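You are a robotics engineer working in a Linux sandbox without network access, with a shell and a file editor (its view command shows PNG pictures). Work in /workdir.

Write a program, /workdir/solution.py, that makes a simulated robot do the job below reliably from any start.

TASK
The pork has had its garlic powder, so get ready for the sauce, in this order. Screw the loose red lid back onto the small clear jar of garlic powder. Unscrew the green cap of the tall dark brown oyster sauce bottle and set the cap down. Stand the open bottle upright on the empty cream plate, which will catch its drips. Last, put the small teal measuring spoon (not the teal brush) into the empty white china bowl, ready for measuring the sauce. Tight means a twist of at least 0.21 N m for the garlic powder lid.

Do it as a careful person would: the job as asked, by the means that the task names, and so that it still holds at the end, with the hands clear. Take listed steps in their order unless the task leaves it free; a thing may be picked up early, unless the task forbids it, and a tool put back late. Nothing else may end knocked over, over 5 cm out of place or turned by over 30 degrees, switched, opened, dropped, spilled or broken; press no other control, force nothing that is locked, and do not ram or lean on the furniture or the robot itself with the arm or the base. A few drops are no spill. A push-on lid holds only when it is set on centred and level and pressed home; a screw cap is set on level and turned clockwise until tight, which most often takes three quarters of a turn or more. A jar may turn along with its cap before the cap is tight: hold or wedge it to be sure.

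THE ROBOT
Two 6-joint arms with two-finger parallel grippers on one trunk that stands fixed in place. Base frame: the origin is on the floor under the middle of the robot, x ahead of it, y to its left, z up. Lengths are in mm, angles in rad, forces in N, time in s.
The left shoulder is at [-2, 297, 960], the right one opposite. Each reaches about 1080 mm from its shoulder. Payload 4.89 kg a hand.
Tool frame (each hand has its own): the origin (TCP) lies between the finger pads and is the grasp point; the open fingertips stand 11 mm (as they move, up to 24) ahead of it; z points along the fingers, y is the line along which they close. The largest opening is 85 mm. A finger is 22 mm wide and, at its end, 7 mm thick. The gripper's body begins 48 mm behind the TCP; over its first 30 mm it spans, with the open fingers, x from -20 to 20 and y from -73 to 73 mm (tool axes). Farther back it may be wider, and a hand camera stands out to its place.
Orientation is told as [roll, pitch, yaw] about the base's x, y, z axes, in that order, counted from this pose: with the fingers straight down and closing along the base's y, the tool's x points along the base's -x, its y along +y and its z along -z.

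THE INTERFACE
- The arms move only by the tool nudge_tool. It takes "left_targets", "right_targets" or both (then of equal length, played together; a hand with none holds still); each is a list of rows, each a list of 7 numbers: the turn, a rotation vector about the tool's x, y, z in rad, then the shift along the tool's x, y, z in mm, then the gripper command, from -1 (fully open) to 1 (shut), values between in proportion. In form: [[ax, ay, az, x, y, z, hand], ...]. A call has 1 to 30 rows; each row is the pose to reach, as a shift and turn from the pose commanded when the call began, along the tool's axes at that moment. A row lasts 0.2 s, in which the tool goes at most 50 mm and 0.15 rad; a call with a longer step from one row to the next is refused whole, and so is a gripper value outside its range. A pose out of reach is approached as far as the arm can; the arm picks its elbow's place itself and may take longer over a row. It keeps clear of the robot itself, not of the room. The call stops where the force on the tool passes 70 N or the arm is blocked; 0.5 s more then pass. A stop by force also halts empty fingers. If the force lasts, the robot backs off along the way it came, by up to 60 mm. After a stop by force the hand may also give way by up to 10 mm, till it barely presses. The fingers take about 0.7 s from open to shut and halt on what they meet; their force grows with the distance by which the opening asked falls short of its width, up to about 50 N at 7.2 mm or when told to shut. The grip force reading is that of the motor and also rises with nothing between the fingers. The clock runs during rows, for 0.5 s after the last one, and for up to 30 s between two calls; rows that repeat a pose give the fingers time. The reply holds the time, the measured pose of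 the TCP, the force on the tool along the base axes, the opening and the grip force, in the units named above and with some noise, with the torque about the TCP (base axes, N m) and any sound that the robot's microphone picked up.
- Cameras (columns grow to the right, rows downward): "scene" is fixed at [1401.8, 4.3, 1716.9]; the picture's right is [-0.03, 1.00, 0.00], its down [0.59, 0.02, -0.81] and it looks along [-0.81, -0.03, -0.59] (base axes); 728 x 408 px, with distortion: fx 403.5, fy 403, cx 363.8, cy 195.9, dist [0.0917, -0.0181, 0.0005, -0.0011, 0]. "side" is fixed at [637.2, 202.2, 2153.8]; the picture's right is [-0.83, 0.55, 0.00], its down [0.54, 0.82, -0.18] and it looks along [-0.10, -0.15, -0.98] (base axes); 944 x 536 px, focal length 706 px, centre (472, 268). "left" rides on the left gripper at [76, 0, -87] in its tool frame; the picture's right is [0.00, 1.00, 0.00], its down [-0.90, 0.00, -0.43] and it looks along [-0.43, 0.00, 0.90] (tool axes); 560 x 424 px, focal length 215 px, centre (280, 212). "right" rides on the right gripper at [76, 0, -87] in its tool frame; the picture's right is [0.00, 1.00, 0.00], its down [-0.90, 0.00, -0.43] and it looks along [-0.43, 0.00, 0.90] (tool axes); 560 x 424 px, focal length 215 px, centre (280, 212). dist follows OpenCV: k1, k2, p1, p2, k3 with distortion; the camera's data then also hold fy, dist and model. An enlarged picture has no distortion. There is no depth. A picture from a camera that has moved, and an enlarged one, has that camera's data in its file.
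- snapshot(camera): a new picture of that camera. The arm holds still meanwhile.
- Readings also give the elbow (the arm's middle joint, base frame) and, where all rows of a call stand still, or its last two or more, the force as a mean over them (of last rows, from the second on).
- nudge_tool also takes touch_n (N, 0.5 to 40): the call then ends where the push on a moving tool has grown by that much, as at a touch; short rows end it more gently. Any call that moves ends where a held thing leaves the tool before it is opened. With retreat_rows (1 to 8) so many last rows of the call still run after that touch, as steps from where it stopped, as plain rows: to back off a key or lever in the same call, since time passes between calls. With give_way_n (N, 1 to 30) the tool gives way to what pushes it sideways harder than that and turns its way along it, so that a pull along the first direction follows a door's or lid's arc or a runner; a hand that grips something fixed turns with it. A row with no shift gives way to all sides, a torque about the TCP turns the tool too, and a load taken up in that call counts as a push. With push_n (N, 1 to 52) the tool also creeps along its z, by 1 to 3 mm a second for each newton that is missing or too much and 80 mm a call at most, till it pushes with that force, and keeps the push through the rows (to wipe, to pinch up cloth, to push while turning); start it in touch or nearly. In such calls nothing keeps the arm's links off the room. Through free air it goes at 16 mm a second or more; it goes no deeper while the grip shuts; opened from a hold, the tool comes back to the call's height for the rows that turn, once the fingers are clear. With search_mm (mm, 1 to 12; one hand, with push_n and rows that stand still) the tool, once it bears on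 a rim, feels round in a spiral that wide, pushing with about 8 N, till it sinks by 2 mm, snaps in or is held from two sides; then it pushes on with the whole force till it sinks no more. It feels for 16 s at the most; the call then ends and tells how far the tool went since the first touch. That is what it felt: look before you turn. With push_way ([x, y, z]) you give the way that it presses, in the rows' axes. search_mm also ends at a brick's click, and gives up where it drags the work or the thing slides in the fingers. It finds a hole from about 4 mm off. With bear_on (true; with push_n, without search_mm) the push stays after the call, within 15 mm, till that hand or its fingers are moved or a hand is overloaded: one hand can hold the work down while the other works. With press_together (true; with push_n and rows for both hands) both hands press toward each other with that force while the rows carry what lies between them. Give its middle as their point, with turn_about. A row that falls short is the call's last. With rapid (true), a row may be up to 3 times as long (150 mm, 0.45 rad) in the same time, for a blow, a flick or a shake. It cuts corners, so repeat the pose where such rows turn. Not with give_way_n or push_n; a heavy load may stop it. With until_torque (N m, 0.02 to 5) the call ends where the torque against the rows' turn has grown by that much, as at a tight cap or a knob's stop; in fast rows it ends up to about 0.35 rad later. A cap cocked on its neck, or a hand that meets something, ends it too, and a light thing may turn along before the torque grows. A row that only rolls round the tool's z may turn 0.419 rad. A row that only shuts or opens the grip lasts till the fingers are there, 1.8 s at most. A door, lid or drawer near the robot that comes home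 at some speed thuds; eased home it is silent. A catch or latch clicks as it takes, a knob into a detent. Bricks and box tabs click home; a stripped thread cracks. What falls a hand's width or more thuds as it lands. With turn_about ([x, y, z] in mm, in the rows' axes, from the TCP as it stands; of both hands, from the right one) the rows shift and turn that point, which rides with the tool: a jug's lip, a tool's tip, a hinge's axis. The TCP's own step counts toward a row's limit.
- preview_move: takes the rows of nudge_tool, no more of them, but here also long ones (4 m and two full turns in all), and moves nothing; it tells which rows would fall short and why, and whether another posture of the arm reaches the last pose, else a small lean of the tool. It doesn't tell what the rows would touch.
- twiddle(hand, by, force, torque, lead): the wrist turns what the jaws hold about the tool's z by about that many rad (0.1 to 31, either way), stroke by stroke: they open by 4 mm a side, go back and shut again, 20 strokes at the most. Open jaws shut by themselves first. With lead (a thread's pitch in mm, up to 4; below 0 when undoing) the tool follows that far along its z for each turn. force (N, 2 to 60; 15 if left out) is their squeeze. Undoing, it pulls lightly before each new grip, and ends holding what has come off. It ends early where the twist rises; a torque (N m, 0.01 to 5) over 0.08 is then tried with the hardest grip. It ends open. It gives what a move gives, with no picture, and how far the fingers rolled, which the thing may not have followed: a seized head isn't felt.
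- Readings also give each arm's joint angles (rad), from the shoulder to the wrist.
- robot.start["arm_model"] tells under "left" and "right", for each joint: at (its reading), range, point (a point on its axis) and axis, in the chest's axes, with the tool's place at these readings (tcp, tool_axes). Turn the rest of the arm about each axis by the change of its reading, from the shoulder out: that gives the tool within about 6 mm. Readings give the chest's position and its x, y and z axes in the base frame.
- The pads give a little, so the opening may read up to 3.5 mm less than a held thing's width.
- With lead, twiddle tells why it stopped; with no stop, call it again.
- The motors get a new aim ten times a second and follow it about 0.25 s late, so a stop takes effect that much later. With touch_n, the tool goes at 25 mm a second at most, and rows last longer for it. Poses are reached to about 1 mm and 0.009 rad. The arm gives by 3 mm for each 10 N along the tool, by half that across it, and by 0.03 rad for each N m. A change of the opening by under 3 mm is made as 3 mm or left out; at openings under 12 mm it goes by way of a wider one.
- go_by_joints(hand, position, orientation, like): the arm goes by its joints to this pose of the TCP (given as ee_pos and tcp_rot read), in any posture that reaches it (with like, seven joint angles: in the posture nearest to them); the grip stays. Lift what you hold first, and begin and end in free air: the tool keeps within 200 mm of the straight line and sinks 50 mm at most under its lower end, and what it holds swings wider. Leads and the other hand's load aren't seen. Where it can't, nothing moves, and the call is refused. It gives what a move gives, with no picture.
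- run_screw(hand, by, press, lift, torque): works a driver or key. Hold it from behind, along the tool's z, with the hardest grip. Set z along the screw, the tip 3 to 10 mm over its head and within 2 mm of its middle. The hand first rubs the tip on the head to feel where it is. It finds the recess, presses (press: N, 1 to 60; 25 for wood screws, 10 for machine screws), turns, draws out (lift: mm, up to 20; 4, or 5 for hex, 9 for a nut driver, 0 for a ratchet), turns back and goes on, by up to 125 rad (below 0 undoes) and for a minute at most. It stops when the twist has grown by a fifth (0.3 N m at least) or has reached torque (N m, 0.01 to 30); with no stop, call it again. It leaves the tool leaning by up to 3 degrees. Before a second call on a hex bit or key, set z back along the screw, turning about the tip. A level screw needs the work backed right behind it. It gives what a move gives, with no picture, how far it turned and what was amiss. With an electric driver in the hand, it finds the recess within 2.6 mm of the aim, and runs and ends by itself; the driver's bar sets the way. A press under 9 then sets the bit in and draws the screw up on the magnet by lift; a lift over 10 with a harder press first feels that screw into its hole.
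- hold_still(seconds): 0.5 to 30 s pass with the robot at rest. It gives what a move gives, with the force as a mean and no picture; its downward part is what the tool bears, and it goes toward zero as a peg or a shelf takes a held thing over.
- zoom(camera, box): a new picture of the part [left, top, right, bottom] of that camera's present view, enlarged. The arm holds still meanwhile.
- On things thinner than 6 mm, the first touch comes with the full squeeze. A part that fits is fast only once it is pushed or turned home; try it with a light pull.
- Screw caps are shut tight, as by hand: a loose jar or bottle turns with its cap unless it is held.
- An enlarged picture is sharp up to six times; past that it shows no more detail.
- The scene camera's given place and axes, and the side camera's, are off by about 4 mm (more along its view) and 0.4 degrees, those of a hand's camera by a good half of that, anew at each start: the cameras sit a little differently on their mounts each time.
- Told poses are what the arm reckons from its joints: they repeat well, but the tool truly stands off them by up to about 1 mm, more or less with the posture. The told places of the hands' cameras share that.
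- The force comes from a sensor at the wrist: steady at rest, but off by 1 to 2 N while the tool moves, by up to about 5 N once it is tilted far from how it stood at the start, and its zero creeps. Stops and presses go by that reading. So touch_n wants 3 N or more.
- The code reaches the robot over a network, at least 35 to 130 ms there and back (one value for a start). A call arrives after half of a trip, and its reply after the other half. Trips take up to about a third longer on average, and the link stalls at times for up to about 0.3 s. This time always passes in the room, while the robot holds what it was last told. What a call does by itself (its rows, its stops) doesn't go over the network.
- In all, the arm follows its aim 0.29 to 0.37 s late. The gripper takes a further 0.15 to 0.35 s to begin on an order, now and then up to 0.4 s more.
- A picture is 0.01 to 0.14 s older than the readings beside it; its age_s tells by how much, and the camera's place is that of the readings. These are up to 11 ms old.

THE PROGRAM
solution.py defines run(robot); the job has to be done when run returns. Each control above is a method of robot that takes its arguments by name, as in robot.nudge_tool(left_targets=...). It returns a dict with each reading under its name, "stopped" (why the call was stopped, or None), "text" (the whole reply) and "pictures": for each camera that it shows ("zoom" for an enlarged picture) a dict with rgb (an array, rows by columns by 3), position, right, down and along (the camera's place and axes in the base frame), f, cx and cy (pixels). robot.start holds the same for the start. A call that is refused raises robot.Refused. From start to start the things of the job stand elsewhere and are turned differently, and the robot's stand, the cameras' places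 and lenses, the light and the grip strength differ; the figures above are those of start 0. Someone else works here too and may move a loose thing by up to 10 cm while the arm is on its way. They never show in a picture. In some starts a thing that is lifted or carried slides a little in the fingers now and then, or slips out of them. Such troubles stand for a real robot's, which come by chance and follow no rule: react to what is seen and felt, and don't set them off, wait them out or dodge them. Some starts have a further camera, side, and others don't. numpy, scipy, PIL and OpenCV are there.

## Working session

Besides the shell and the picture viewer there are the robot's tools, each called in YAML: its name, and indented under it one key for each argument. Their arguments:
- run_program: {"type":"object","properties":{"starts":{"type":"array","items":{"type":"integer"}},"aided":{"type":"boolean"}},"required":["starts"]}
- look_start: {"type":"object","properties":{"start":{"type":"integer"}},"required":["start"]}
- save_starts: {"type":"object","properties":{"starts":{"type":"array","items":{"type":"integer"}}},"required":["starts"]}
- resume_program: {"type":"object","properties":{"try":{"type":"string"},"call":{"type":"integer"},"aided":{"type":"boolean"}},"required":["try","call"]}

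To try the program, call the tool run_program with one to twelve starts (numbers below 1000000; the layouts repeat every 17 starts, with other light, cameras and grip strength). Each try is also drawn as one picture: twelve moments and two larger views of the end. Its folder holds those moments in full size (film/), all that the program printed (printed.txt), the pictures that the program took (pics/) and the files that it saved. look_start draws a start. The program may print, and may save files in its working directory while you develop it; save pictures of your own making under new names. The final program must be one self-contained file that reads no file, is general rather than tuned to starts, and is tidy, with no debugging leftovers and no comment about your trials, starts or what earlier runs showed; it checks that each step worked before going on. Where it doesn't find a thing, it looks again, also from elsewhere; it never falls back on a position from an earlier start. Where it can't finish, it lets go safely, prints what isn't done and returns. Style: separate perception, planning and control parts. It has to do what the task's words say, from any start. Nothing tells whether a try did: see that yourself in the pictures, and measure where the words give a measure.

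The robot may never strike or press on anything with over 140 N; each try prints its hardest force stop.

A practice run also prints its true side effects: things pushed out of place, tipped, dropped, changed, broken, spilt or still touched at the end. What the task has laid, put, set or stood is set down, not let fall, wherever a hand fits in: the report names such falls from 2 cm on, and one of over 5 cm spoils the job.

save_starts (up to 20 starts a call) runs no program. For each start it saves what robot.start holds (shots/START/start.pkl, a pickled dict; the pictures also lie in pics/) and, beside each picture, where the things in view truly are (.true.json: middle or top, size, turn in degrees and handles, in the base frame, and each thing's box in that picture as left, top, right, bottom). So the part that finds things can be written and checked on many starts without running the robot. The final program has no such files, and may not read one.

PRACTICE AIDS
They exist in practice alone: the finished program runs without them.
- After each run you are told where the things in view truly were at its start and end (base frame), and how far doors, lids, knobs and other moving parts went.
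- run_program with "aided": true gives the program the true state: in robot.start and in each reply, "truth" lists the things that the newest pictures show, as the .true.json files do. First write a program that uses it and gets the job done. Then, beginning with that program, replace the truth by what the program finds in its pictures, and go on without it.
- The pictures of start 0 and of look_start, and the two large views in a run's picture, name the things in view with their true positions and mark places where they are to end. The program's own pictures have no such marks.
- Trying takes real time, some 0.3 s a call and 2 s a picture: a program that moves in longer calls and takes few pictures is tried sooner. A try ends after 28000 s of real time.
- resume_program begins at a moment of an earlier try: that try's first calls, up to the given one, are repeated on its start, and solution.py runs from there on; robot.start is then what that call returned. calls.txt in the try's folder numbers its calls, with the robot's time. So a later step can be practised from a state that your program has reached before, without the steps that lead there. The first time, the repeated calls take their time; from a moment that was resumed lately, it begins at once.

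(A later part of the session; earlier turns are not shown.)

```bash
cd /workdir && cat dev/parts/a_head.py dev/parts/b_see.py
```

```text
"""Close the garlic powder, open the oyster sauce, stand it on the plate, put the spoon in the bowl.

Lengths are in mm, angles in rad, forces in N, all in the robot's base frame.
A tool pose is [x, y, z, lean_x, lean_y, yaw]: from "fingers straight down" the tool is spun by
yaw about the vertical and then leant by the level rotation vector (lean_x, lean_y).

Parts: the things' shapes, geometry, perception, planning, control, and the steps of the job.
"""
import copy
import itertools

import cv2
import numpy as np
from scipy import ndimage, optimize
from scipy.spatial.transform import Rotation

# ======================================================================================
# The things' shapes
# ======================================================================================

COUNTER = 914.0
WIDE_OPEN = 85.0
WORK_AREA = ((300.0, -620.0), (1100.0, 420.0))
LID_RADIUS, LID_HEIGHT = 32.0, 16.0
JAR_RIM = COUNTER + 112.0
LID_HOME = JAR_RIM - 13.0
CAP_RADIUS, CAP_HEIGHT = 20.5, 14.0
CAP_FOOT = COUNTER + 283.0
BAND_RADIUS, BAND_LEVEL = 24.5, 237.0
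PLATE_RIM, PLATE_FLOOR = 24.0, 5.0
BOWL_RIM, BOWL_FLOOR = 87.0, 10.0
PORK_BOWL_RADIUS, PORK_BOWL_HEIGHT = 168.0, 141.0
SPOON_HEAD, SPOON_HEAD_RADIUS, SPOON_END = -49.5, 15.5, 65.0

# What the arms keep clear of: stacks of rings (foot and top above the counter, outer and inner radius).
SOLIDS = {
    "bottle": [(0, 135, 42, 0), (135, 165, 39, 0), (165, 195, 36, 0), (195, 230, 32, 0), (230, 265, 27, 0),
               (265, 298, 22, 0)],
    "jar": [(0, 100, 39, 0), (100, 118, 33, 0)],
    "bowl": [(0, 30, 68, 40), (30, 60, 76, 61), (60, 88, 83, 70)],
    "plate": [(0, 25, 101, 0)],
    "pork bowl": [(0, 55, 115, 0), (55, 85, 138, 0), (85, 112, 156, 0), (112, 142, 170, 0)],
    "brush": [(0, 78, 82, 0), (78, 130, 45, 0)],
}


# ======================================================================================
# Geometry
# ======================================================================================

FINGERS_DOWN = np.diag([-1.0, 1.0, -1.0])


def unit(vector):
    vector = np.asarray(vector, float)
    return vector / np.maximum(np.linalg.norm(vector, axis=-1, keepdims=True), 1e-9)


def heading(angle):
    return np.stack([np.cos(angle), np.sin(angle)], axis=-1)


def bearing(vector):
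    return float(np.arctan2(vector[1], vector[0]))


def distance(a, b):
    return float(np.hypot(a[0] - b[0], a[1] - b[1]))


def wrapped(angle):
    return (angle + np.pi) % (2 * np.pi) - np.pi


def make_pose(xy, z, yaw=0.0, lean=(0.0, 0.0)):
    return np.array([xy[0], xy[1], z, lean[0], lean[1], yaw], float)


def lean_toward(direction, angle):
    """The lean that swings the fingertips toward a level direction."""
    return angle * np.array([direction[1], -direction[0]])


def shifted(pose, shift):
    return pose + np.r_[shift, 0.0, 0.0, 0.0]


def raised(pose, rise):
    return shifted(pose, (0.0, 0.0, rise))


def spun(pose, turn):
    return pose + np.array([0.0, 0.0, 0.0, 0.0, 0.0, turn])


def drawn_back(pose, way):
    return shifted(pose, -way * tool_axes(pose)[:, 2])


def tool_axes(poses):
    """The tool's axes (as columns) for one pose or an array of poses."""
    poses = np.asarray(poses, float)
    lean = Rotation.from_rotvec(poses[..., 3:6] * (1.0, 1.0, 0.0))
    spin = Rotation.from_rotvec(poses[..., 3:6] * (0.0, 0.0, 1.0))
    return (lean * spin).as_matrix() @ FINGERS_DOWN


def pose_from_axes(position, axes, near_yaw):
    swing = np.cross([0.0, 0.0, -1.0], axes[:, 2])
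    lean = unit(swing) * np.arctan2(np.linalg.norm(swing), -axes[2, 2])
    spin = Rotation.from_rotvec(-lean).as_matrix() @ axes @ FINGERS_DOWN
    yaw = near_yaw + wrapped(np.arctan2(spin[1, 0], spin[0, 0]) - near_yaw)
    return np.r_[position, lean[:2], yaw]


def placed(points, pose):
    """A thing's own points in the base frame; its pose is told like a tool's, by its foot."""
    return pose[:3] + points @ (tool_axes(pose) @ FINGERS_DOWN).T


def poses_between(start, goal, step, turn_step):
    """Evenly spaced poses after start, up to and including goal."""
    change = goal - start
    count = max(1.0, np.linalg.norm(change[:3]) / step,
                (np.linalg.norm(change[3:5]) + abs(change[5])) / turn_step)
    count = int(np.ceil(count))
    return start + np.outer(np.arange(1, count + 1) / count, change)


def fingertip_reach(opening):
    """How far the fingertips stand ahead of the TCP at an opening."""
    return float(np.interp(opening, [0, 20, 41, 64, 76, 85], [24, 23.5, 21.5, 17.5, 14, 11]))


def hand_spheres(opening):
    """The gripper and its camera as spheres (x, y, z, radius) in the tool frame."""
    half, tip = opening / 2, fingertip_reach(opening)
    knuckle = 49 + opening / 8
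    spheres = [(76, 0, -87, 24), (50, 0, -100, 17), (-38, 0, -88, 22), (-38, 0, -58, 17), (0, 0, -68, 27)]
    spheres += [(0, 0, z, 41) for z in range(-92, -300, -20)]
    for side in (-1, 1):
        spheres += [(x, side * (half + 4), tip - back, 6) for x in (-6, 6) for back in (6, 16)]
        spheres += [(0, side * (half + 9), tip - 30, 13), (0, side * (half + 13), tip - 48, 16),
                    (0, side * knuckle, -58, 18), (0, side * (knuckle - 16), -72, 21)]
    return np.array(spheres, float)


class Hold:
    """How a thing lies in the hand: its foot and its axes in the tool frame."""

    def __init__(self, tool, thing):
        axes = tool_axes(tool)
        self.foot = (thing[:3] - tool[:3]) @ axes
        self.axes = axes.T @ tool_axes(thing) @ FINGERS_DOWN

    def thing(self, tool):
        """The thing's pose at a pose of the tool."""
        axes = tool_axes(tool)
        return pose_from_axes(tool[:3] + axes @ self.foot, axes @ self.axes @ FINGERS_DOWN, 0.0)

    def tool(self, thing, near_yaw):
        """The tool's pose that gives the thing a pose."""
        axes = tool_axes(thing) @ FINGERS_DOWN @ self.axes.T
        return pose_from_axes(thing[:3] - axes @ self.foot, axes, near_yaw)

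    def level(self, xy, z, yaw):
        """The tool's pose, at a spin of its own, that has the thing level with its foot at a place."""
        pose = make_pose(xy, z, yaw)
        pose[3:5] = np.cross(tool_axes(pose) @ self.axes[:, 2], (0.0, 0.0, 1.0))[:2]
        return shifted(pose, -tool_axes(pose) @ self.foot)

    def spheres(self, own):
        """The thing's own spheres (x, y, z, radius) in the tool frame."""
        return np.c_[self.foot + own[:, :3] @ self.axes.T, own[:, 3]]


# ======================================================================================
# Perception
# ======================================================================================

def redness(rgb):
    return 255 * (rgb[..., 0] - rgb[..., 1]) / (rgb[..., 0] + rgb[..., 1] + 20)


def ruddiness(rgb):
    """Like redness, but alike for a red thing's pale and deep parts."""
    return np.minimum(rgb[..., 0] - rgb[..., 1], 80)


def greenness(rgb):
    return rgb[..., 1] - rgb[..., 0]


def whiteness(rgb):
    return rgb.min(axis=-1)


def tealness(rgb):
    cyan = np.minimum(rgb[..., 1], rgb[..., 2])
    return np.clip(((cyan - rgb[..., 0]) / (cyan + rgb[..., 0] + 40) - 0.06) / 0.12, 0, 1)


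def meatiness(rgb):
    """Marks the pink pork, the purple onion and the green scallion."""
    red, green, blue = np.moveaxis(rgb, -1, 0)
    pink = (red > 1.1 * green) & (red < 1.6 * green) & (blue > 0.93 * green) & (red > 130)
    return 1.0 * (pink | ((green > 1.1 * red) & (green > 1.4 * blue) & (green > 110)))


def gaudiness(rgb):
    return rgb.max(axis=-1) - rgb.min(axis=-1)


class Look:
    """How a thing shows: a colour that falls by some contrast at the outline of a stack of rings.

    rings are (height, radius), the plainest first; inside is the colour's range within the outline;
    bleed is how many pixels the colour spreads past it; usual is the share of it that mostly shows.
    """

    def __init__(self, colour, contrast, inside, rings, squareness=2.0, foot=COUNTER, bleed=0.0, usual=0.9):
        self.colour, self.contrast, self.inside = colour, contrast, inside
        self.foot, self.bleed, self.usual = foot, bleed, usual
        self.top, self.radius = rings[0]
        self.round = squareness == 2.0
        around = heading(np.arange(96) * np.pi / 48)
        around /= np.sum(np.abs(around) ** squareness, axis=1, keepdims=True) ** (1 / squareness)
        self.points = np.concatenate([np.c_[radius * around, np.full(96, z)] for z, radius in rings])


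LID_RINGS = [(16, 30.8), (14.8, 32.1), (0, 32.1)]
HELD_LID = Look(ruddiness, 22, (55, 256), LID_RINGS, bleed=1.1)


def lid_look(foot):
    return Look(redness, 35, (80, 256), LID_RINGS, foot=foot, bleed=1.1)


def cap_look(foot):
    return Look(greenness, 15, (12, 75), [(14, 19.9), (13.2, 20.4), (0.3, 20.4)], foot=foot)


def first_looks():
    """The things as they are at the start; the shut bottle is known by its cap."""
    return {
        "lid": lid_look(COUNTER),
        "bottle": cap_look(CAP_FOOT),
        "jar": Look(whiteness, 40, (50, 256), [(83.4, 33.0), (112, 26.0), (3, 33.0)], squareness=3.17),
        "plate": Look(whiteness, 45, (110, 256), [(20, 100.3), (0, 60.0)]),
        "bowl": Look(whiteness, 35, (90, 256), [(87, 81.8), (60, 75.3), (30, 68.2), (0, 42.0)], usual=0.7),
    }


class View:
    """A picture with its camera; mount is a shift and small turn that corrects the camera's place."""

    def __init__(self, picture, mount=None):
        self.mount = np.zeros(6) if mount is None else mount
        self.rgb = np.asarray(picture["rgb"], np.float32)[..., :3]
        self.position = np.array(picture["position"], float)
        self.axes = np.stack([picture[name] for name in ("right", "down", "along")], axis=1).astype(float)
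        self.focal = np.array([picture["f"], picture.get("fy") or picture["f"]], float)
        self.centre = np.array([picture["cx"], picture["cy"]], float) - 0.5
        self.lens = np.zeros(5) if picture.get("dist") is None else np.array(picture["dist"], float)
        self.hidden = np.zeros(self.rgb.shape[:2], np.uint8)
        self.tints = {}

    def project(self, points, mount=None):
        mount = self.mount if mount is None else mount
        local = (np.asarray(points, float) - self.position) @ self.axes - mount[:3]
        local = local - np.cross(mount[3:], local)
        flat = local[..., :2] / np.maximum(local[..., 2:], 1.0)
        if self.lens.any():
            x, y = flat[..., 0], flat[..., 1]
            r2 = np.minimum(x * x + y * y, 3.0)
            k1, k2, p1, p2, k3 = self.lens[:5]
            gain = 1 + r2 * (k1 + r2 * (k2 + r2 * k3))
            flat = np.stack([x * gain + 2 * p1 * x * y + p2 * (r2 + 2 * x * x),
                             y * gain + p1 * (r2 + 2 * y * y) + 2 * p2 * x * y], axis=-1)
        return flat * self.focal + self.centre

    def scale(self, point):
        """Pixels per mm at a point."""
        return self.focal[0] / max((point - self.position) @ self.axes[:, 2], 1.0)

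    def sample(self, colour, pixels):
        """A colour's strength at a table of pixels; nan where the picture does not show them."""
        if colour not in self.tints:
            self.tints[colour] = np.where(self.hidden, np.nan, colour(self.rgb)).astype(np.float32)
        pixels = np.clip(pixels, -9, 9999).astype(np.float32)
        return cv2.remap(self.tints[colour], pixels[..., 0], pixels[..., 1], cv2.INTER_LINEAR,
                         borderMode=cv2.BORDER_CONSTANT, borderValue=np.nan)

    def hide_fingers(self, pose, opening):
        """Leave out the part of a hand camera's picture that its own gripper covers."""
        spheres = hand_spheres(opening)
        spheres = spheres[(spheres[:, 2] > -75) & (spheres[:, 0] < 40)]
        centres = pose[:3] + spheres[:, :3] @ tool_axes(pose).T
        for pixel, centre, radius in zip(self.project(centres), centres, spheres[:, 3]):
            cv2.circle(self.hidden, tuple(int(value) for value in pixel), int(radius * self.scale(centre)), 1, -1)

    def from_above(self, colour, grid, z):
        """A colour's strength over a grid of places at one height."""
        return self.sample(colour, self.project(np.dstack([grid, np.full(grid.shape[:2], z)])))


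class Trace:
    """The edges that one view shows near a thing's expected outline."""

    COUNT = 90

    def __init__(self, view, look, pose, reach):
        self.view, self.scale = view, view.scale(placed(np.array([0.0, 0.0, look.top]), pose))
        self.points, self.normals = self.outline(look, pose)
        pixels = view.project(placed(self.points, pose))
        step = max(0.4, 0.12 * self.scale)
        half = int(max(reach * self.scale, 2.0) / step) + 6
        offsets = step * np.arange(-half, half + 1)
        lines = pixels[:, None] + offsets[None, :, None] * self.normals[:, None]
        along = 1.5 * step * self.normals[:, None, ::-1] * (1, -1)
        profile = np.mean([view.sample(look.colour, lines + side * along) for side in (-1, 0, 1)], axis=0)
        self.visible = np.isfinite(profile[:, half - 6:half + 7]).all(axis=1)
        fall = -ndimage.gaussian_filter1d(profile, 2.0, axis=1, order=1, truncate=2.5)
        fall = np.nan_to_num(fall)[:, 5:-5] * (1 - 0.4 * (offsets[5:-5] / offsets[-1]) ** 2)
        rows, peak = np.arange(self.COUNT), np.argmax(fall[:, 1:-1], axis=1) + 1
        before, top, after = (fall[rows, peak + side] for side in (-1, 0, 1))
        between = np.clip(0.5 * (before - after) / np.minimum(before - 2 * top + after, -1e-6), -1, 1)
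        self.edges = pixels + (offsets[peak + 5] + step * between - look.bleed)[:, None] * self.normals
        self.found = self.visible & (np.nan_to_num(profile[rows, peak] - profile[rows, peak + 10]) > look.contrast)

    def outline(self, look, pose):
        """Evenly spaced points of the thing that lie on its outline, with outward directions."""
        pixels = self.view.project(placed(look.points, pose))
        hull = cv2.convexHull(pixels.astype(np.float32), returnPoints=False)[:, 0]
        hull = np.r_[hull, hull[0]]
        sides = np.diff(pixels[hull], axis=0)
        ends = np.r_[0.0, np.cumsum(np.linalg.norm(sides, axis=1) + 1e-9)]
        marks = (np.arange(self.COUNT) + 0.5) * ends[-1] / self.COUNT
        points = np.stack([np.interp(marks, ends, look.points[hull, axis]) for axis in range(3)], axis=1)
        return points, unit(sides[np.searchsorted(ends, marks) - 1, ::-1] * (1, -1))

    def misfit(self, pose, mount=None):
        """How far each found edge lies off the outline, in units of what is to be expected."""
        pixels = self.view.project(placed(self.points[self.found], pose), mount)
        off = np.sum((self.edges[self.found] - pixels) * self.normals[self.found], axis=1)
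        return off / (0.35 + 0.15 * self.scale)


def softened(misfit):
    """Residuals whose squares grow only slowly, so that stray edges count little."""
    return np.sign(misfit) * np.sqrt(np.log1p(misfit ** 2))


class Fit:
    """A thing's pose as fitted to its outline in one view."""
< truncated lines 356-367 >
... if share > 0.2 else 1.0),
                x_scale=np.array([1, 1, 1, 0.03, 0.03, 0.1])[free], ftol=1e-4, max_nfev=15).x
        agreeing = np.sum(np.abs(self.trace.misfit(self.pose)) < 2.5)
        self.support = agreeing / Trace.COUNT / look.usual
        face = placed(look.points[:96:4] * np.array([0.3, 0.55, 0.8])[:, None, None] ** (1, 1, 0), self.pose)
        colours = view.sample(look.colour, view.project(face))
        low, high = look.inside
        if np.sum((colours > low) & (colours < high)) < 0.6 * np.isfinite(colours).sum():
            self.support = 0.0

    def residuals(self, values, guess, freedom, slack):
        pose, free = self.pose.copy(), freedom > 0
        pose[free] = values
        return np.r_[softened(self.trace.misfit(pose) / slack), (values - guess[free]) / freedom[free]]


def place_grid(low, high, step):
    return np.stack(np.meshgrid(np.arange(low[0], high[0], step), np.arange(low[1], high[1], step),
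                                indexing="ij"), axis=-1)


def peaks(scores, grid, spacing, count):
    """The places of a map's highest separate peaks."""
    cells = np.argwhere((scores == ndimage.maximum_filter(scores, spacing)) & (scores > 0))
    cells = cells[np.argsort(-scores[tuple(cells.T)])[:count]]
    return [grid[tuple(cell)] for cell in cells]


def ring_scores(view, look, grid, step):
    """For each place, how much of a ring of the thing's size shows its colour's fall."""
    colour = view.from_above(look.colour, grid, look.foot + look.top)
    fitting = (colour > look.inside[0]) & (colour < look.inside[1])
    scores = np.zeros(colour.shape)
    for direction in heading(np.arange(20) * np.pi / 10):
        inner, outer = (tuple(np.round(-direction * (look.radius + gap) / step).astype(int)) for gap in (-7, 9))
        fall = np.roll(colour, inner, (0, 1)) - np.roll(colour, outer, (0, 1))
        scores += np.roll(fitting, inner, (0, 1)) * np.clip(np.nan_to_num(fall) / look.contrast, 0, 1.0) / 20
    return ndimage.gaussian_filter(scores, 1.0)


def fit_anew(view, look, xy, reach):
    """The best fit near a place, for a thing whose turn is not known."""
    yaws = [0.0] if look.round else [0.0, np.pi / 6, np.pi / 3]
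    return max((Fit(view, look, make_pose(xy, look.foot, yaw), reach) for yaw in yaws), key=lambda fit: fit.support)


def candidates(look, views, low=WORK_AREA[0], high=WORK_AREA[1], count=5):
    """Places that the views agree may hold a thing, as (support, xy), the best first."""
    step, margin = 4.0, look.radius + 12
    grid = place_grid(np.subtract(low, margin), np.add(high, margin), step)
    inside = np.all((grid >= low) & (grid <= high), axis=-1)
    scores = sum(ring_scores(view, look, grid, step) ** 2 for view in views) * inside
    found = []
    for xy in peaks(scores, grid, 9, count):
        fits = [fit for fit in (fit_anew(view, look, xy, 12.0) for view in views)
                if fit.support > 0.3 and distance(fit.pose, xy) < 18]
        if fits:
            weights = [(fit.support * fit.trace.scale) ** 2 for fit in fits]
            found.append((sum(fit.support ** 2 for fit in fits),
                          np.average([fit.pose[:2] for fit in fits], axis=0, weights=weights)))
    return sorted(found, key=lambda candidate: -candidate[0])


def spoon_probes():
    """Groups of points, each with whether it lies on the spoon; x runs from head to handle's end."""
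    along = np.linspace(-28, 60, 12)
    half_width, height = np.interp(along, [-34, 65], [4.5, 7.0]), np.interp(along, [-34, 65], [12.0, 3.0])
    rim = heading(np.arange(12) * np.pi / 6)

    def head(margin, directions):
        return np.c_[(SPOON_HEAD_RADIUS + margin) * directions + (SPOON_HEAD, 0), np.full(len(directions), 12.0)]

    def handle(margin):
        return np.concatenate([np.c_[along, side * (half_width + margin), height] for side in (-1, 1)])

    return [(head(-4.0, rim), True), (handle(-3.5), True), (head(6.0, rim[rim[:, 0] < 0.6]), False),
            (handle(6.0), False), (np.array([(72.0, 0.0, 3.0), (80.0, 0.0, 3.0)]), False)]


def spoon_match(view, poses):
    """For each pose, how well the view shows a teal spoon lying there, from 0 to 1."""
    match, axes = np.ones(len(poses)), tool_axes(poses) @ FINGERS_DOWN
    for probes, on_spoon in spoon_probes():
        points = poses[:, None, :3] + np.einsum("nij,kj->nki", axes, probes)
        teal = view.sample(tealness, view.project(points))
        teal = np.nan_to_num(teal, nan=0.4 if on_spoon else 0.1).mean(axis=1)
        match *= teal if on_spoon else (1 - teal) ** 2
    return match


def fit_spoon(view, guess, reach):
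    """The spoon's best pose near a guess, as (match, pose)."""
    steps = np.array([(x, y, 0, 0, 0, turn / 45) for x, y, turn in itertools.product(range(-3, 4), repeat=3)])
    pose = guess
    for share in (0.33, 0.16, 0.08):
        poses = pose + steps * max(reach * share, 1.0)
        match = spoon_match(view, poses)
        weights = np.exp((match - match.max()) / 0.03)
        pose = weights @ poses / weights.sum()
    return float(match.max()), pose


def spoon_candidates(views):
    """Poses in which the views show the spoon, as (support, pose), the best first."""
    head = Look(tealness, 0.5, (0.3, 2.0), [(12.0, SPOON_HEAD_RADIUS)])
    grid = place_grid(*WORK_AREA, 4.0)
    yaws, found = np.arange(72) * np.pi / 36, []
    for xy in peaks(sum(ring_scores(view, head, grid, 4.0) ** 2 for view in views), grid, 9, 8):
        poses = np.array([make_pose(xy - SPOON_HEAD * heading(yaw), COUNTER, yaw) for yaw in yaws])
        guess = poses[np.argmax(sum(spoon_match(view, poses) for view in views))]
        fits = [(*fit_spoon(view, guess, 12.0), view.scale(guess[:3])) for view in views]
        _, pose, _ = max(fits, key=lambda fit: fit[0] ** 2 * fit[2])
        found.append((sum(match ** 2 for match, _, _ in fits), pose))
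    return sorted(found, key=lambda candidate: -candidate[0])


def find_pork_bowl(views):
    """The big bowl's place: roughly from the heap in it, then from its faint rim."""
    step = 6.0
    grid = place_grid(np.subtract(WORK_AREA[0], 170), WORK_AREA[1], step)
    out = np.linalg.norm(place_grid((-156, -156), (157, 157), step), axis=-1)
    heap, around = out < 118, (out > 130) & (out < 156)
    kernel = (heap / heap.sum() - 0.5 * around / around.sum()).astype(np.float32)
    scores = 0.0
    for view in views:
        meat = np.nan_to_num(view.from_above(meatiness, grid, COUNTER + 105))
        meat = cv2.morphologyEx(meat, cv2.MORPH_CLOSE, np.ones((5, 5)))
        scores += np.maximum(cv2.filter2D(meat, -1, kernel), 0) ** 2
    if scores.max() < 0.15:
        return None
    xy = peaks(scores, grid, 9, 1)[0]
    rim = Look(whiteness, 12, (-1, 256), [(PORK_BOWL_HEIGHT, PORK_BOWL_RADIUS)], usual=1.0)
    fits = [Fit(view, rim, make_pose(xy, COUNTER), 20.0) for view in views]
    weights = [1e-3] + [(fit.support > 0.4) * (fit.support * fit.trace.scale) ** 2 for fit in fits]
    return np.average([xy] + [fit.pose[:2] for fit in fits], axis=0, weights=weights)


def find_brush(views, spoon):
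    """Where the views agree that something teal stands up from the counter."""
    grid = place_grid(np.subtract(WORK_AREA[0], 60), WORK_AREA[1], 3.0)
    scores = 0.0
    for height in (70, 90, 110):
        votes = 0.0
        for view in views:
            teal = view.from_above(tealness, grid, COUNTER + height)
            near = ndimage.maximum_filter(np.nan_to_num(teal), 5) > 0.9
            votes += 1.0 * near - 0.6 * (np.isfinite(teal) & ~near)
        scores += ndimage.maximum_filter(np.maximum(votes - 1.0, 0), 9)
    scores *= (scores > 0.7) & (np.linalg.norm(grid - spoon[:2], axis=-1) > 100)
    return next(iter(peaks(ndimage.gaussian_filter(scores, 2.0), grid, 25, 1)), None)


def find_band(views, near, foot, reach=130.0):
    """An upright bottle's place, by the green band round its neck; None if it does not show."""
    grid = place_grid(near - reach, near + reach, 2.0)
    scores = 0.0
    for view in views:
        facing = np.arctan2(*np.moveaxis(view.position[:2] - grid, -1, 0)[::-1])

        def green(rise, radius, turns):
            level = np.full(facing.shape, foot + BAND_LEVEL + rise)
            points = [np.dstack([grid + radius * heading(facing + turn), level]) for turn in turns]
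            return np.mean([np.abs(view.sample(greenness, view.project(row)) - 55) < 43 for row in points], axis=0)

        turns = np.linspace(-1.1, 1.1, 7)
        scores += (green(0, BAND_RADIUS, turns) * (1 - green(-22, 29, turns)) * (1 - green(24, 21, turns[2:5]))
                   * (1 - green(0, BAND_RADIUS + 9, (-1.6, 1.6)))) ** 2
    scores = ndimage.gaussian_filter(scores, 1.5)
    return peaks(scores, grid, 9, 1)[0] if scores.max() > 0.3 else None


def teal_area(view, xy, z, inner, outer):
    """How many square mm of teal show in a level ring round a place."""
    grid = place_grid(xy - outer, xy + outer, 2.0)
    out = np.linalg.norm(grid - xy, axis=-1)
    return 4.0 * np.sum((view.from_above(tealness, grid, z) > 0.7) & (out >= inner) & (out <= outer))


def is_bare(view, xy, radius):
    """Whether a view shows nothing coloured on the counter round a place."""
    colours = view.from_above(gaudiness, place_grid(xy - radius, xy + radius, 3.0), COUNTER)
    return np.mean(colours < 75) > 0.97


def calibrate(series, mount):
    """The camera mount that makes each series of fits of one thing agree, and the things' poses."""
    spread = np.array([3.0, 3.0, 3.0, 0.004, 0.004, 0.004])

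    def poses(values):
        changes = values[6:].reshape(-1, 3)
        return [fits[-1].pose + (x, y, 0, 0, 0, 0.02 * turn) for fits, (x, y, turn) in zip(series, changes)]

    def residuals(values, slack):
        misfits = [0.35 * softened(fit.trace.misfit(pose, values[:6] * spread) / slack)
                   for fits, pose in zip(series, poses(values)) for fit in fits]
        return np.concatenate([values[:6], 0.02 * values[6:], *misfits])

    values = np.r_[mount / spread, np.zeros(3 * len(series))]
    for slack in (15.0, 2.0):
        values = optimize.least_squares(residuals, values, args=(slack,)).x
    return values[:6] * spread, poses(values)


class Sight:
    """Takes pictures and keeps the things' places up to date."""

    SURE = 0.6

    def __init__(self, link):
        self.link, self.looks, self.places = link, first_looks(), {}
        self.mount, self.series = np.zeros(6), []
        pictures = link.readings["pictures"]
        self.fixed = [camera for camera in ("scene", "side") if camera in pictures]
        self.overviews = [self.view(camera, pictures[camera]) for camera in ("left", "right") if camera in pictures]
        self.first_view, self.first_pose = self.take("right"), link.pose("right")

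    def view(self, camera, picture):
        view = View(picture, self.mount if camera == "right" else None)
        if camera in ("left", "right"):
            view.hide_fingers(self.link.pose(camera), self.link.gap(camera))
        return view

    def take(self, camera):
        return self.view(camera, self.link.call("snapshot", camera=camera)["pictures"][camera])

    def take_all(self):
        return [self.take(camera) for camera in ["right"] + self.fixed]

    def close_up(self, point, radius):
        """An enlarged view of the right camera round a point, or its whole view."""
        pose, lens = self.link.pose("right"), copy.copy(self.first_view)
        turn = tool_axes(pose) @ tool_axes(self.first_pose).T
        lens.position, lens.axes = pose[:3] + turn @ (lens.position - self.first_pose[:3]), turn @ lens.axes
        size = np.array(lens.hidden.shape[::-1], float)
        half = max(radius * lens.scale(point), size[1] / 12) * size / size[1]
        if half[1] > 0.4 * size[1]:
            return self.take("right")
        middle = np.clip(lens.project(point), half, size - half)
        box = [int(value) for value in np.r_[middle - half, middle + half]]
        return self.view("right", self.link.call("zoom", camera="right", box=box)["pictures"]["zoom"])

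    def find(self, name, views, near=None):
        """Note where the views show a thing, if they do, anywhere or near a place."""
        area = WORK_AREA if near is None else (near - 130, near + 130)
        found = candidates(self.looks[name], views, *area, count=5 if near is None else 2)
        if not found or found[0][0] < self.SURE:
            return False
        if near is None or distance(found[0][1], near) > 12:
            self.places[name] = found[0][1]
        return True

    def watch(self):
        """Take new pictures and follow whatever has been moved."""
        views = self.take_all()
        for name in self.looks:
            self.find(name, views, self.places.get(name))
        return views

    def forget(self, name):
        del self.looks[name], self.places[name]

    def calibrated(self):
        return any(len(fits) > 2 for _, fits in self.series)

    def measure(self, name, calibrating=False, sure=SURE):
        """A thing's pose from an enlarged view of its known place; None if it is not there."""
        look, xy = self.looks[name], self.places[name]
        view = self.close_up(np.r_[xy, look.foot + look.top], look.radius + 24)
        rough = fit_anew(view, look, xy, 14.0)
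        fit = Fit(view, look, rough.pose, 4.0, np.array([99, 99, 6, 0, 0, 0 if look.round else 1.0]))
        if fit.support < sure:
            return None
        if abs(fit.pose[2] - look.foot) < 9:
            fit.pose[2] = look.foot
            fit.pose[:2] = optimize.least_squares(
                lambda xy: softened(fit.trace.misfit(np.r_[xy, fit.pose[2:]]) / 6), rough.pose[:2]).x
            if calibrating:
                self.learn(look, fit)
        self.places[name] = fit.pose[:2].copy()
        return fit.pose

    def learn(self, look, fit):
        """Refine the right camera's mount by one more fit, unless the thing has moved meanwhile."""
        earlier = [fits for known, fits in self.series[-1:] if known is look and distance(fits[-1].pose, fit.pose) < 16]
        if earlier:
            earlier[0].append(fit)
        else:
            self.series.append((look, [fit]))
        self.mount[:], poses = calibrate([fits for _, fits in self.series], self.mount)
        fit.pose = poses[-1]

    def held(self, look, hold):
        """How a round thing now lies in the right hand, given how it lay; None if it does not show."""
        tool = self.link.pose("right")
        expected = hold.thing(tool)
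        view = self.close_up(raised(expected, look.top / 2)[:3], look.radius + 20)
        loose = Fit(view, look, expected, 10.0, np.array([20, 20, 6, 0.15, 0.15, 0]))
        if loose.support < 0.4:
            return None
        change = loose.pose - expected
        if abs(change[2]) > 1.5 or np.linalg.norm(change[3:5]) > 0.05:
            return Hold(tool, loose.pose)
        return Hold(tool, Fit(view, look, np.r_[loose.pose[:2], expected[2:]], 3.0).pose)
```

```bash
cd /workdir && sed -n 170,195p dev/parts/b_see.py; cat dev/parts/c_plan.py dev/parts/d_ctl.py
```

```text
        off = np.sum((self.edges[self.found] - pixels) * self.normals[self.found], axis=1)
        return off / (0.35 + 0.15 * self.scale)


def softened(misfit):
    """Residuals whose squares grow only slowly, so that stray edges count little."""
    return np.sign(misfit) * np.sqrt(np.log1p(misfit ** 2))


class Fit:
    """A thing's pose as fitted to its outline in one view."""

    def __init__(self, view, look, guess, reach, freedom=None):
        if freedom is None:
            freedom = np.array([100.0, 100.0, 0.0, 0.0, 0.0, 0.0 if look.round else 3.0])
        self.pose, free = guess.copy(), freedom > 0
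        for share in (1.0, 0.6, 0.3, 0.15):
            self.trace = Trace(view, look, self.pose, max(reach * share, 1.2))
            if self.trace.found.sum() < 12:
                break
            slack = max(1.0, 0.25 * reach * share * self.trace.scale / (0.35 + 0.15 * self.trace.scale))
            self.pose[free] = optimize.least_squares(
                self.residuals, self.pose[free], args=(guess, freedom, slack if share > 0.2 else 1.0),
                x_scale=np.array([1, 1, 1, 0.03, 0.03, 0.1])[free], ftol=1e-4, max_nfev=15).x
        agreeing = np.sum(np.abs(self.trace.misfit(self.pose)) < 2.5)
        self.support = agreeing / Trace.COUNT / look.usual
# ======================================================================================
# Planning
# ======================================================================================

def disc_spheres(radius, height):
    ring = (radius - height / 2) * heading(np.arange(12) * np.pi / 6)
    return np.c_[ring, np.full(12, height / 2), np.full(12, height / 2 + 1)]


LID_SPHERES = disc_spheres(LID_RADIUS, LID_HEIGHT)
CAP_SPHERES = disc_spheres(CAP_RADIUS, CAP_HEIGHT)
BOTTLE_SPHERES = np.r_[disc_spheres(42.0, 16.0), [(0, 0, z, 43) for z in range(45, 270, 25)]]
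SPOON_SPHERES = np.array([(SPOON_HEAD, 0, 10, 16)] + [(x, 0, 5, 8) for x in range(-30, 62, 10)], float)


class ArmModel:
    """Where an arm's links lie for given tool poses, elbow up and wrist as at the start."""

    LINK_RADIUS = 44.0
    ROLL_LIMIT = 2.9

    def __init__(self, model, chest):
        points = np.array(model["point"], float) + chest
        normal, wrist_axis = np.array(model["axis"][1]), np.array(model["axis"][5])

        def span(a, b):
            return np.linalg.norm(np.cross(points[b] - points[a], normal))

        self.base = points[0]
        self.upper, self.fore = span(1, 3), span(3, 4)
        self.fore_offset = (points[4] - self.base) @ normal
        self.wrist_offset = (points[5] - self.base) @ normal
        self.wrist_length = abs((points[6] - points[5]) @ wrist_axis)
        self.tool_length = (np.array(model["tcp"]) + chest - points[5]) @ np.array(model["tool_axes"][2])

    def azimuth(self, wrist):
        out = wrist[..., :2] - self.base[:2]
        sine = self.wrist_offset / np.maximum(np.linalg.norm(out, axis=-1), 150.0)
        return np.arctan2(out[..., 1], out[..., 0]) - np.arcsin(sine)

    def links(self, poses, axes):
        """Points along wrist and forearm for each pose, and whether the pose is within reach."""
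        along = axes[:, :, 2]
        wrist3 = poses[:, :3] - self.tool_length * along
        azimuth = self.azimuth(wrist3)
        forward = np.c_[heading(azimuth), np.zeros(len(poses))]
        normal = np.c_[heading(azimuth + np.pi / 2), np.zeros(len(poses))]
        across = np.cross(along, normal)
        wrist2 = wrist3 - self.wrist_length * unit(across)
        wrist1 = wrist2 + (self.fore_offset - self.wrist_offset) * normal
        out, up = np.sum((wrist1 - self.base) * forward, axis=1), wrist1[:, 2] - self.base[2]
        span = np.hypot(out, up)
        cosine = (self.upper ** 2 + span ** 2 - self.fore ** 2) / (2 * self.upper * span)
        rise = (np.arctan2(up, out) + np.arccos(np.clip(cosine, -1, 1)))[:, None]
        elbow = (self.base + self.fore_offset * normal
                 + self.upper * (np.cos(rise) * forward + np.sin(rise) * (0.0, 0.0, 1.0)))
        points = [wrist3 + (wrist2 - wrist3) * share for share in np.arange(0.25, 1.3, 0.25)]
        points += [wrist2 + (wrist1 - wrist2) * share for share in np.arange(0.2, 1.3, 0.2)]
        points += [wrist1 + (elbow - wrist1) * share for share in np.arange(0.1, 0.8, 0.1)]
        reachable = ((span < self.upper + self.fore - 9) & (span > 230) & (out > 60)
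                     & (np.linalg.norm(across, axis=1) > 0.3)
                     & (np.abs(poses[:, 5] - azimuth) < self.ROLL_LIMIT))
        return np.stack(points, axis=1), reachable


class Planner:
    """Chooses poses and routes for one arm that keep it clear of the things on the counter."""

    UNREACHABLE = -1000.0
    ROOMY = 15.0

    def __init__(self, model, chest, places):
        self.arm = ArmModel(model, chest)
        self.places = places

    def room(self, centres, radii, ignore=()):
        """The distance of each sphere from the nearest known solid."""
        room = np.full(centres.shape[:-1], np.inf)
        height = centres[..., 2] - COUNTER
        for name, stack in SOLIDS.items():
            place = self.places.get(name)
            if place is None or name in ignore:
                continue
            out = np.hypot(centres[..., 0] - place[0], centres[..., 1] - place[1])
            for foot, top, outer, inner in stack:
                beside = np.maximum(out - outer, inner - out) if inner else out - outer
                beyond = np.maximum(foot - height, height - top)
                outside = np.hypot(np.maximum(beside, 0), np.maximum(beyond, 0))
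                room = np.minimum(room, outside + np.minimum(np.maximum(beside, beyond), 0))
        return room - radii

    def clearance(self, poses, opening, load=None, ignore=()):
        """The least room round hand, load and arm at each pose."""
        poses = np.atleast_2d(poses)
        axes = tool_axes(poses)
        spheres = hand_spheres(opening) if load is None else np.r_[hand_spheres(opening), load]
        centres = poses[:, None, :3] + np.einsum("nij,kj->nki", axes, spheres[:, :3])
        links, reachable = self.arm.links(poses, axes)
        room = np.minimum(self.room(centres, spheres[:, 3], ignore).min(axis=1),
                          self.room(links, self.arm.LINK_RADIUS).min(axis=1))
        room = np.minimum(room, links[:, :, 2].min(axis=1) - self.arm.LINK_RADIUS - COUNTER - 30)
        return np.where(reachable, room, self.UNREACHABLE)

    def path_clearance(self, waypoints, opening, load=None, ignore=()):
        legs = [poses_between(a, b, 12.0, 0.12) for a, b in zip(waypoints, waypoints[1:])]
        return float(self.clearance(np.concatenate(legs), opening, load, ignore).min())

    def best(self, options, opening, load=None, ignore=(), enough=ROOMY):
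        """Of (cost, waypoints) options the cheapest with enough room, else the roomiest."""
        roomiest = (self.UNREACHABLE, None)
        for _, waypoints in sorted(options, key=lambda option: option[0]):
            if self.clearance(np.array(waypoints[1:]), opening, load, ignore).min() <= roomiest[0]:
                continue
            room = self.path_clearance(waypoints, opening, load, ignore)
            if room >= enough:
                return waypoints
            if room > roomiest[0]:
                roomiest = (room, waypoints)
        return roomiest[1] if roomiest[0] > 0 else None

    def route(self, start, goal, opening, load=None, ignore=()):
        """Waypoints after start that lead to goal, as low and as short as there is room for."""
        ends = self.clearance([start, goal], opening, load, ignore)
        if ends[1] == self.UNREACHABLE:
            return None
        enough = min([self.ROOMY] + [room - 1.0 for room in ends if room > self.UNREACHABLE])
        options = [(0.0, [start, goal])]
        level = max(start[2], goal[2])
        detours = [np.zeros(2)] + [reach * heading(angle) for reach in (50, 110, 190)
                                   for angle in np.arange(8) * np.pi / 4]
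        for rise, detour, share in itertools.product((0, 40, 100, 180, 260), detours, (0.5, 0.0, 1.0)):
            first, last = raised(start, level + rise - start[2]), raised(goal, level + rise - goal[2])
            via = first + share * (last - first)
            via[:2] = (first[:2] + last[:2]) / 2 + detour
            cost = 1 + 2.5 * rise + np.linalg.norm(detour) + 60 * abs(share - 0.5)
            options += [(cost, [start, first, via, last, goal]), (cost + 15, [start, first, via, goal]),
                        (cost + 30, [start, raised(via, -abs(goal[2] - start[2]) / 2), goal])]
        waypoints = self.best(options, opening, load, ignore, enough)
        return None if waypoints is None else waypoints[1:]

    def yaws(self, xy):
        """Spins of a downward tool that the wrist allows over a place."""
        middle = float(self.arm.azimuth(np.asarray(xy, float)))
        return middle + np.arange(-2.8, 2.81, 0.1)

    def descent(self, xy, top, bottom, opening, near_yaw, load=None, ignore=(), enough=25.0):
        """The upper and lower pose of a straight way down over a place."""
        options = [(abs(yaw - near_yaw), [make_pose(xy, top, yaw), make_pose(xy, bottom, yaw)])
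                   for yaw in self.yaws(xy)]
        return self.best(options, opening, load, ignore, enough)

    def put_down(self, places, hold, opening, load):
        """The way down that sets a load on the counter at the first of some places with room."""
        options = [(rank + abs(yaw - self.arm.azimuth(xy)), [hold.level(xy, COUNTER + rise, yaw) for rise in (25, 0)])
                   for rank, xy in enumerate(places) for yaw in self.yaws(xy)[::4]]
        return self.best(options, opening, load)

    def viewpoint(self, xy, stations, opening, near_yaw, load=None):
        """A downward pose by a place; stations are (height, way to the place on the camera's side)."""
        options = []
        for rank, (z, ahead) in enumerate(stations):
            for yaw in self.yaws(xy)[::2]:
                pose = make_pose(xy + ahead * heading(yaw), z, yaw)
                options.append((abs(yaw - near_yaw) + 2.0 * rank, [pose, pose]))
        found = self.best(options, opening, load, enough=22.0)
        return None if found is None else found[0]

    def outlook(self, xy, z, back=0.0, load=None):
        """A pose that looks out over a place from the arm's side, leaning if it lies far off."""
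        azimuth = float(self.arm.azimuth(np.asarray(xy, float)))
        options = []
        for rise, lean, further in itertools.product((0, 60, 130), (0.25, 0.4, 0.6), (0, 50, 110)):
            pose = make_pose(xy - (back + further) * heading(azimuth), z + rise, azimuth,
                             lean_toward(heading(azimuth), lean))
            options.append((rise + 150 * lean + further, [pose, pose]))
        found = self.best(options, 85, load, enough=25.0)
        return None if found is None else found[0]

    def half_turn(self, xy, heights, near_yaw):
        """Two poses over a place, half a turn apart, with room for the turn between them."""
        options = [(abs(yaw - near_yaw) + 3.0 * rank, [make_pose(xy, z, yaw + turn), make_pose(xy, z, yaw)])
                   for rank, z in enumerate(heights) for yaw in self.yaws(xy)[::2] for turn in (-2.9, 2.9)]
        options = [option for option in options if self.clearance(option[1][0], 85)[0] > 0]
        return self.best(options, 85, enough=20.0)

    def stroke(self, xy, z, opening, longest, ignore):
        """The widest range of spins (low, high) with room for the hand over a lid."""
        yaws = self.yaws(xy)
        room = self.clearance([make_pose(xy, z, yaw) for yaw in yaws], opening, ignore=ignore)
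        for margin, least in ((14.0, 1.2), (9.0, 0.7), (5.0, 0.4), (1.0, 0.2)):
            labels, count = ndimage.label(room >= margin)
            runs = [yaws[labels == label] for label in range(1, count + 1)]
            widest = max(runs, key=len, default=[0.0])
            if widest[-1] - widest[0] >= least:
                middle, half = (widest[0] + widest[-1]) / 2, min(longest, widest[-1] - widest[0]) / 2
                return middle - half, middle + half
        return None

    def side_grasp(self, xy, z, later):
        """The way in to a bottle from the side, camera below, in a grasp that also reaches a later place."""
        azimuth = float(self.arm.azimuth(xy))
        options = []
        for turn in np.arange(-0.8, 0.81, 0.1):
            grasp = make_pose(xy, z, azimuth + turn, lean_toward(heading(azimuth + turn), 1.13))
            if self.clearance(np.r_[later, z + 35, grasp[3:]], 85, ignore=("bottle",))[0] > 0:
                options.append((abs(turn - 0.1), [drawn_back(grasp, 110), grasp]))
        return self.best(options, 85, ignore=("bottle",), enough=20.0)

    def spoon_grasp(self, spoon, bowl, opening, near_yaw):
        """The way in to the spoon's handle, in the plainest grasp that can also lay it in the bowl."""
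        middle, options = float(self.arm.azimuth(spoon[:2])), []
        for flip, askew, along, pitch, roll in itertools.product(
                (np.pi, 0.0), (0.0, -0.15, 0.15, -0.3, 0.3), (-12.0, 6.0, 22.0),
                (0.0, -0.15, 0.15, -0.3, 0.3, -0.45, 0.45), (0.0, -0.1, 0.1, -0.2, 0.2)):
            yaw = middle + wrapped(spoon[5] + flip + askew - middle)
            tips = make_pose(placed(np.array([along, 0.0, 0.0]), spoon), COUNTER + 1, yaw,
                             lean_toward(heading(spoon[5]), pitch) + roll * heading(spoon[5]))
            cost = 1.5 * abs(askew) + 0.006 * along + abs(pitch) + 3 * abs(roll) + 0.03 * abs(yaw - near_yaw)
            options.append((cost, askew, drawn_back(tips, fingertip_reach(0))))
        options.sort(key=lambda option: option[0])
        grasps = np.array([grasp for _, _, grasp in options])
        rooms = np.min([self.clearance([drawn_back(grasp, way) for grasp in grasps], opening)
                        for way in (0, 25, 50, 75)], axis=0)
        for margin in (14.0, 8.0, 2.0):
            for (_, askew, grasp), room in zip(options, rooms):
                hold = Hold(spun(grasp, -askew), spoon)
                if room >= margin and self.spoon_release(bowl, hold, opening, grasp[5], min(margin, 9.0)):
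                    return drawn_back(grasp, 75), grasp, hold
        return None

    def spoon_release(self, bowl, hold, opening, near_yaw, margin=1.0):
        """The way down into the bowl, head first, the handle rising toward the wall."""
        middle, costs, lows = float(self.arm.azimuth(bowl)), [], []
        for yaw, tilt in itertools.product(np.arange(16) * np.pi / 8, (0.42, 0.3, 0.18)):
            spoon = make_pose(bowl + 22 * tilt * heading(yaw), COUNTER + BOWL_FLOOR + 49 * np.sin(tilt), yaw,
                              lean_toward(heading(yaw), tilt))
            lows.append(hold.tool(spoon, middle))
            costs.append(3 * (0.42 - tilt) + 0.1 * abs(lows[-1][5] - near_yaw))
        lows = np.array(lows)
        rooms = np.min([self.clearance(raised(lows, rise), opening) for rise in (0, 30, 60, BOWL_RIM + 12)], axis=0)
        best = np.argmin(np.array(costs) - 0.1 * np.minimum(rooms, 12.0))
        return (raised(lows[best], BOWL_RIM + 12), lows[best]) if rooms[best] >= margin else None

# ======================================================================================
# Control
# ======================================================================================

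class Setback(Exception):
    """A step did not work; it may be tried again."""


class Link:
    """The robot's controls, with the newest readings kept."""

    def __init__(self, robot):
        self.robot = robot
        self.readings = robot.start

    def call(self, control, **arguments):
        try:
            reply = getattr(self.robot, control)(**arguments)
        except self.robot.Refused as refusal:
            raise Setback(f"{control} was refused: {refusal}") from refusal
        if "left_ee_pos" in reply:
            self.readings = reply
        return reply

    def pose(self, side, near_yaw=0.0):
        axes = Rotation.from_euler("xyz", self.readings[f"{side}_tcp_rot"]).as_matrix() @ FINGERS_DOWN
        return pose_from_axes(np.array(self.readings[f"{side}_ee_pos"], float), axes, near_yaw)

    def gap(self, side):
        return float(self.readings[f"{side}_finger_gap"])


class Hand:
    """Moves one arm; keeps track of the pose that it was last told and of what it carries."""

    def __init__(self, link, side, planner):
        self.link, self.side, self.plan = link, side, planner
        self.opening = WIDE_OPEN
        self.told = link.pose(side)
        self.hold, self.load, self.width = None, None, 0.0

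    def reading(self, name):
        return np.array(self.link.readings[f"{self.side}_{name}"], float)

    @property
    def pose(self):
        return self.link.pose(self.side, self.told[5])

    @property
    def gap(self):
        return self.link.gap(self.side)

    @property
    def force(self):
        return self.reading("ft_force")

    @property
    def torque(self):
        return self.reading("ft_torque")

    def rows(self, poses):
        axes = tool_axes(self.told)
        turns = Rotation.from_matrix(axes.T @ tool_axes(poses)).as_rotvec()
        shifts = (poses[:, :3] - self.told[:3]) @ axes
        return np.c_[turns, shifts, np.full(len(poses), 1 - 2 * self.opening / WIDE_OPEN)].tolist()

    def play(self, poses, **options):
        """Run through poses; returns why the arm stopped early, or None."""
        poses, stopped = np.atleast_2d(poses), None
        while len(poses) and not stopped:
            turned = np.linalg.norm(poses[:, 3:] - self.told[3:], axis=1)
            count = max(1, min(30, int(np.argmax(np.r_[turned, np.inf] > 2.8))))
            part, poses = poses[:count], poses[count:]
            reply = self.link.call("nudge_tool", **{f"{self.side}_targets": self.rows(part)}, **options)
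            stopped = reply["stopped"]
            self.told = self.pose if "short by" in reply["text"] else self.told_after(part, stopped)
            if self.hold is not None and self.gap < 0.5 * self.width:
                self.hold, self.load = None, None
                raise Setback(f"what the {self.side} hand held has slipped out")
        return stopped

    def told_after(self, poses, stopped):
        """The commanded pose after a call: its last, the measured one, or the nearest on its way."""
        if not stopped:
            return poses[-1].copy()
        if "line" not in stopped:
            return self.pose
        way = np.concatenate([poses_between(a, b, 0.1, 0.002) for a, b in zip([self.told, *poses], poses)])
        return way[np.argmin(np.linalg.norm((way - self.pose) * (1, 1, 1, 30, 30, 30), axis=1))]

    def go(self, goal, step=40.0, turn_step=0.14, **options):
        return self.play(poses_between(self.told, goal, step, turn_step), **options)

    def feel(self, goal, force=4.0, step=4.0):
        """Go toward a pose; returns whether the hand touched something on the way."""
        return self.go(goal, step, touch_n=force) is not None

    def travel(self, goal, step=40.0, ignore=()):
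        """Go to a pose by a route that is clear of the known things."""
        if goal is None:
            raise Setback(f"no pose with room for the {self.side} hand")
        route = self.plan.route(self.told, goal, self.gap, self.load, ignore)
        if route is None:
            raise Setback(f"no clear way for the {self.side} hand")
        legs = [poses_between(a, b, step, 0.14) for a, b in zip([self.told] + route, route)
                if np.abs(b - a).max() > 1e-6]
        stopped = self.play(np.concatenate(legs)) if legs else None
        if stopped or np.linalg.norm(self.pose[:3] - goal[:3]) > 15:
            self.told = self.pose
            raise Setback(f"the {self.side} hand did not get to its pose: {stopped}")

    def grip(self, opening):
        """Set the fingers' opening; 0 squeezes whatever is between them, any other lets it go."""
        if opening or self.hold is None:
            self.hold, self.load = None, None
        if opening != self.opening:
            self.opening = opening
            self.play(self.told)

    def rest(self, pose=None):
        """Stand still, here or at a pose close by, so that force and torque are read as means."""
        return self.play(np.tile(self.told if pose is None else pose, (4, 1)))

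    def take(self, thing, spheres):
        """Note that the hand carries a thing that now has a pose."""
        self.hold, self.width = Hold(self.pose, thing), self.gap
        self.load = self.hold.spheres(spheres)

    def withdraw(self, way):
        """Let go of anything but a load, and draw back along the fingers if they are near something."""
        if self.hold is None and self.opening == 0:
            self.grip(min(self.gap + 18, WIDE_OPEN))
        if self.told[2] < COUNTER + 60 or self.plan.clearance(self.told, self.gap, self.load)[0] < 12:
            self.go(drawn_back(self.told, way), 15.0)
```

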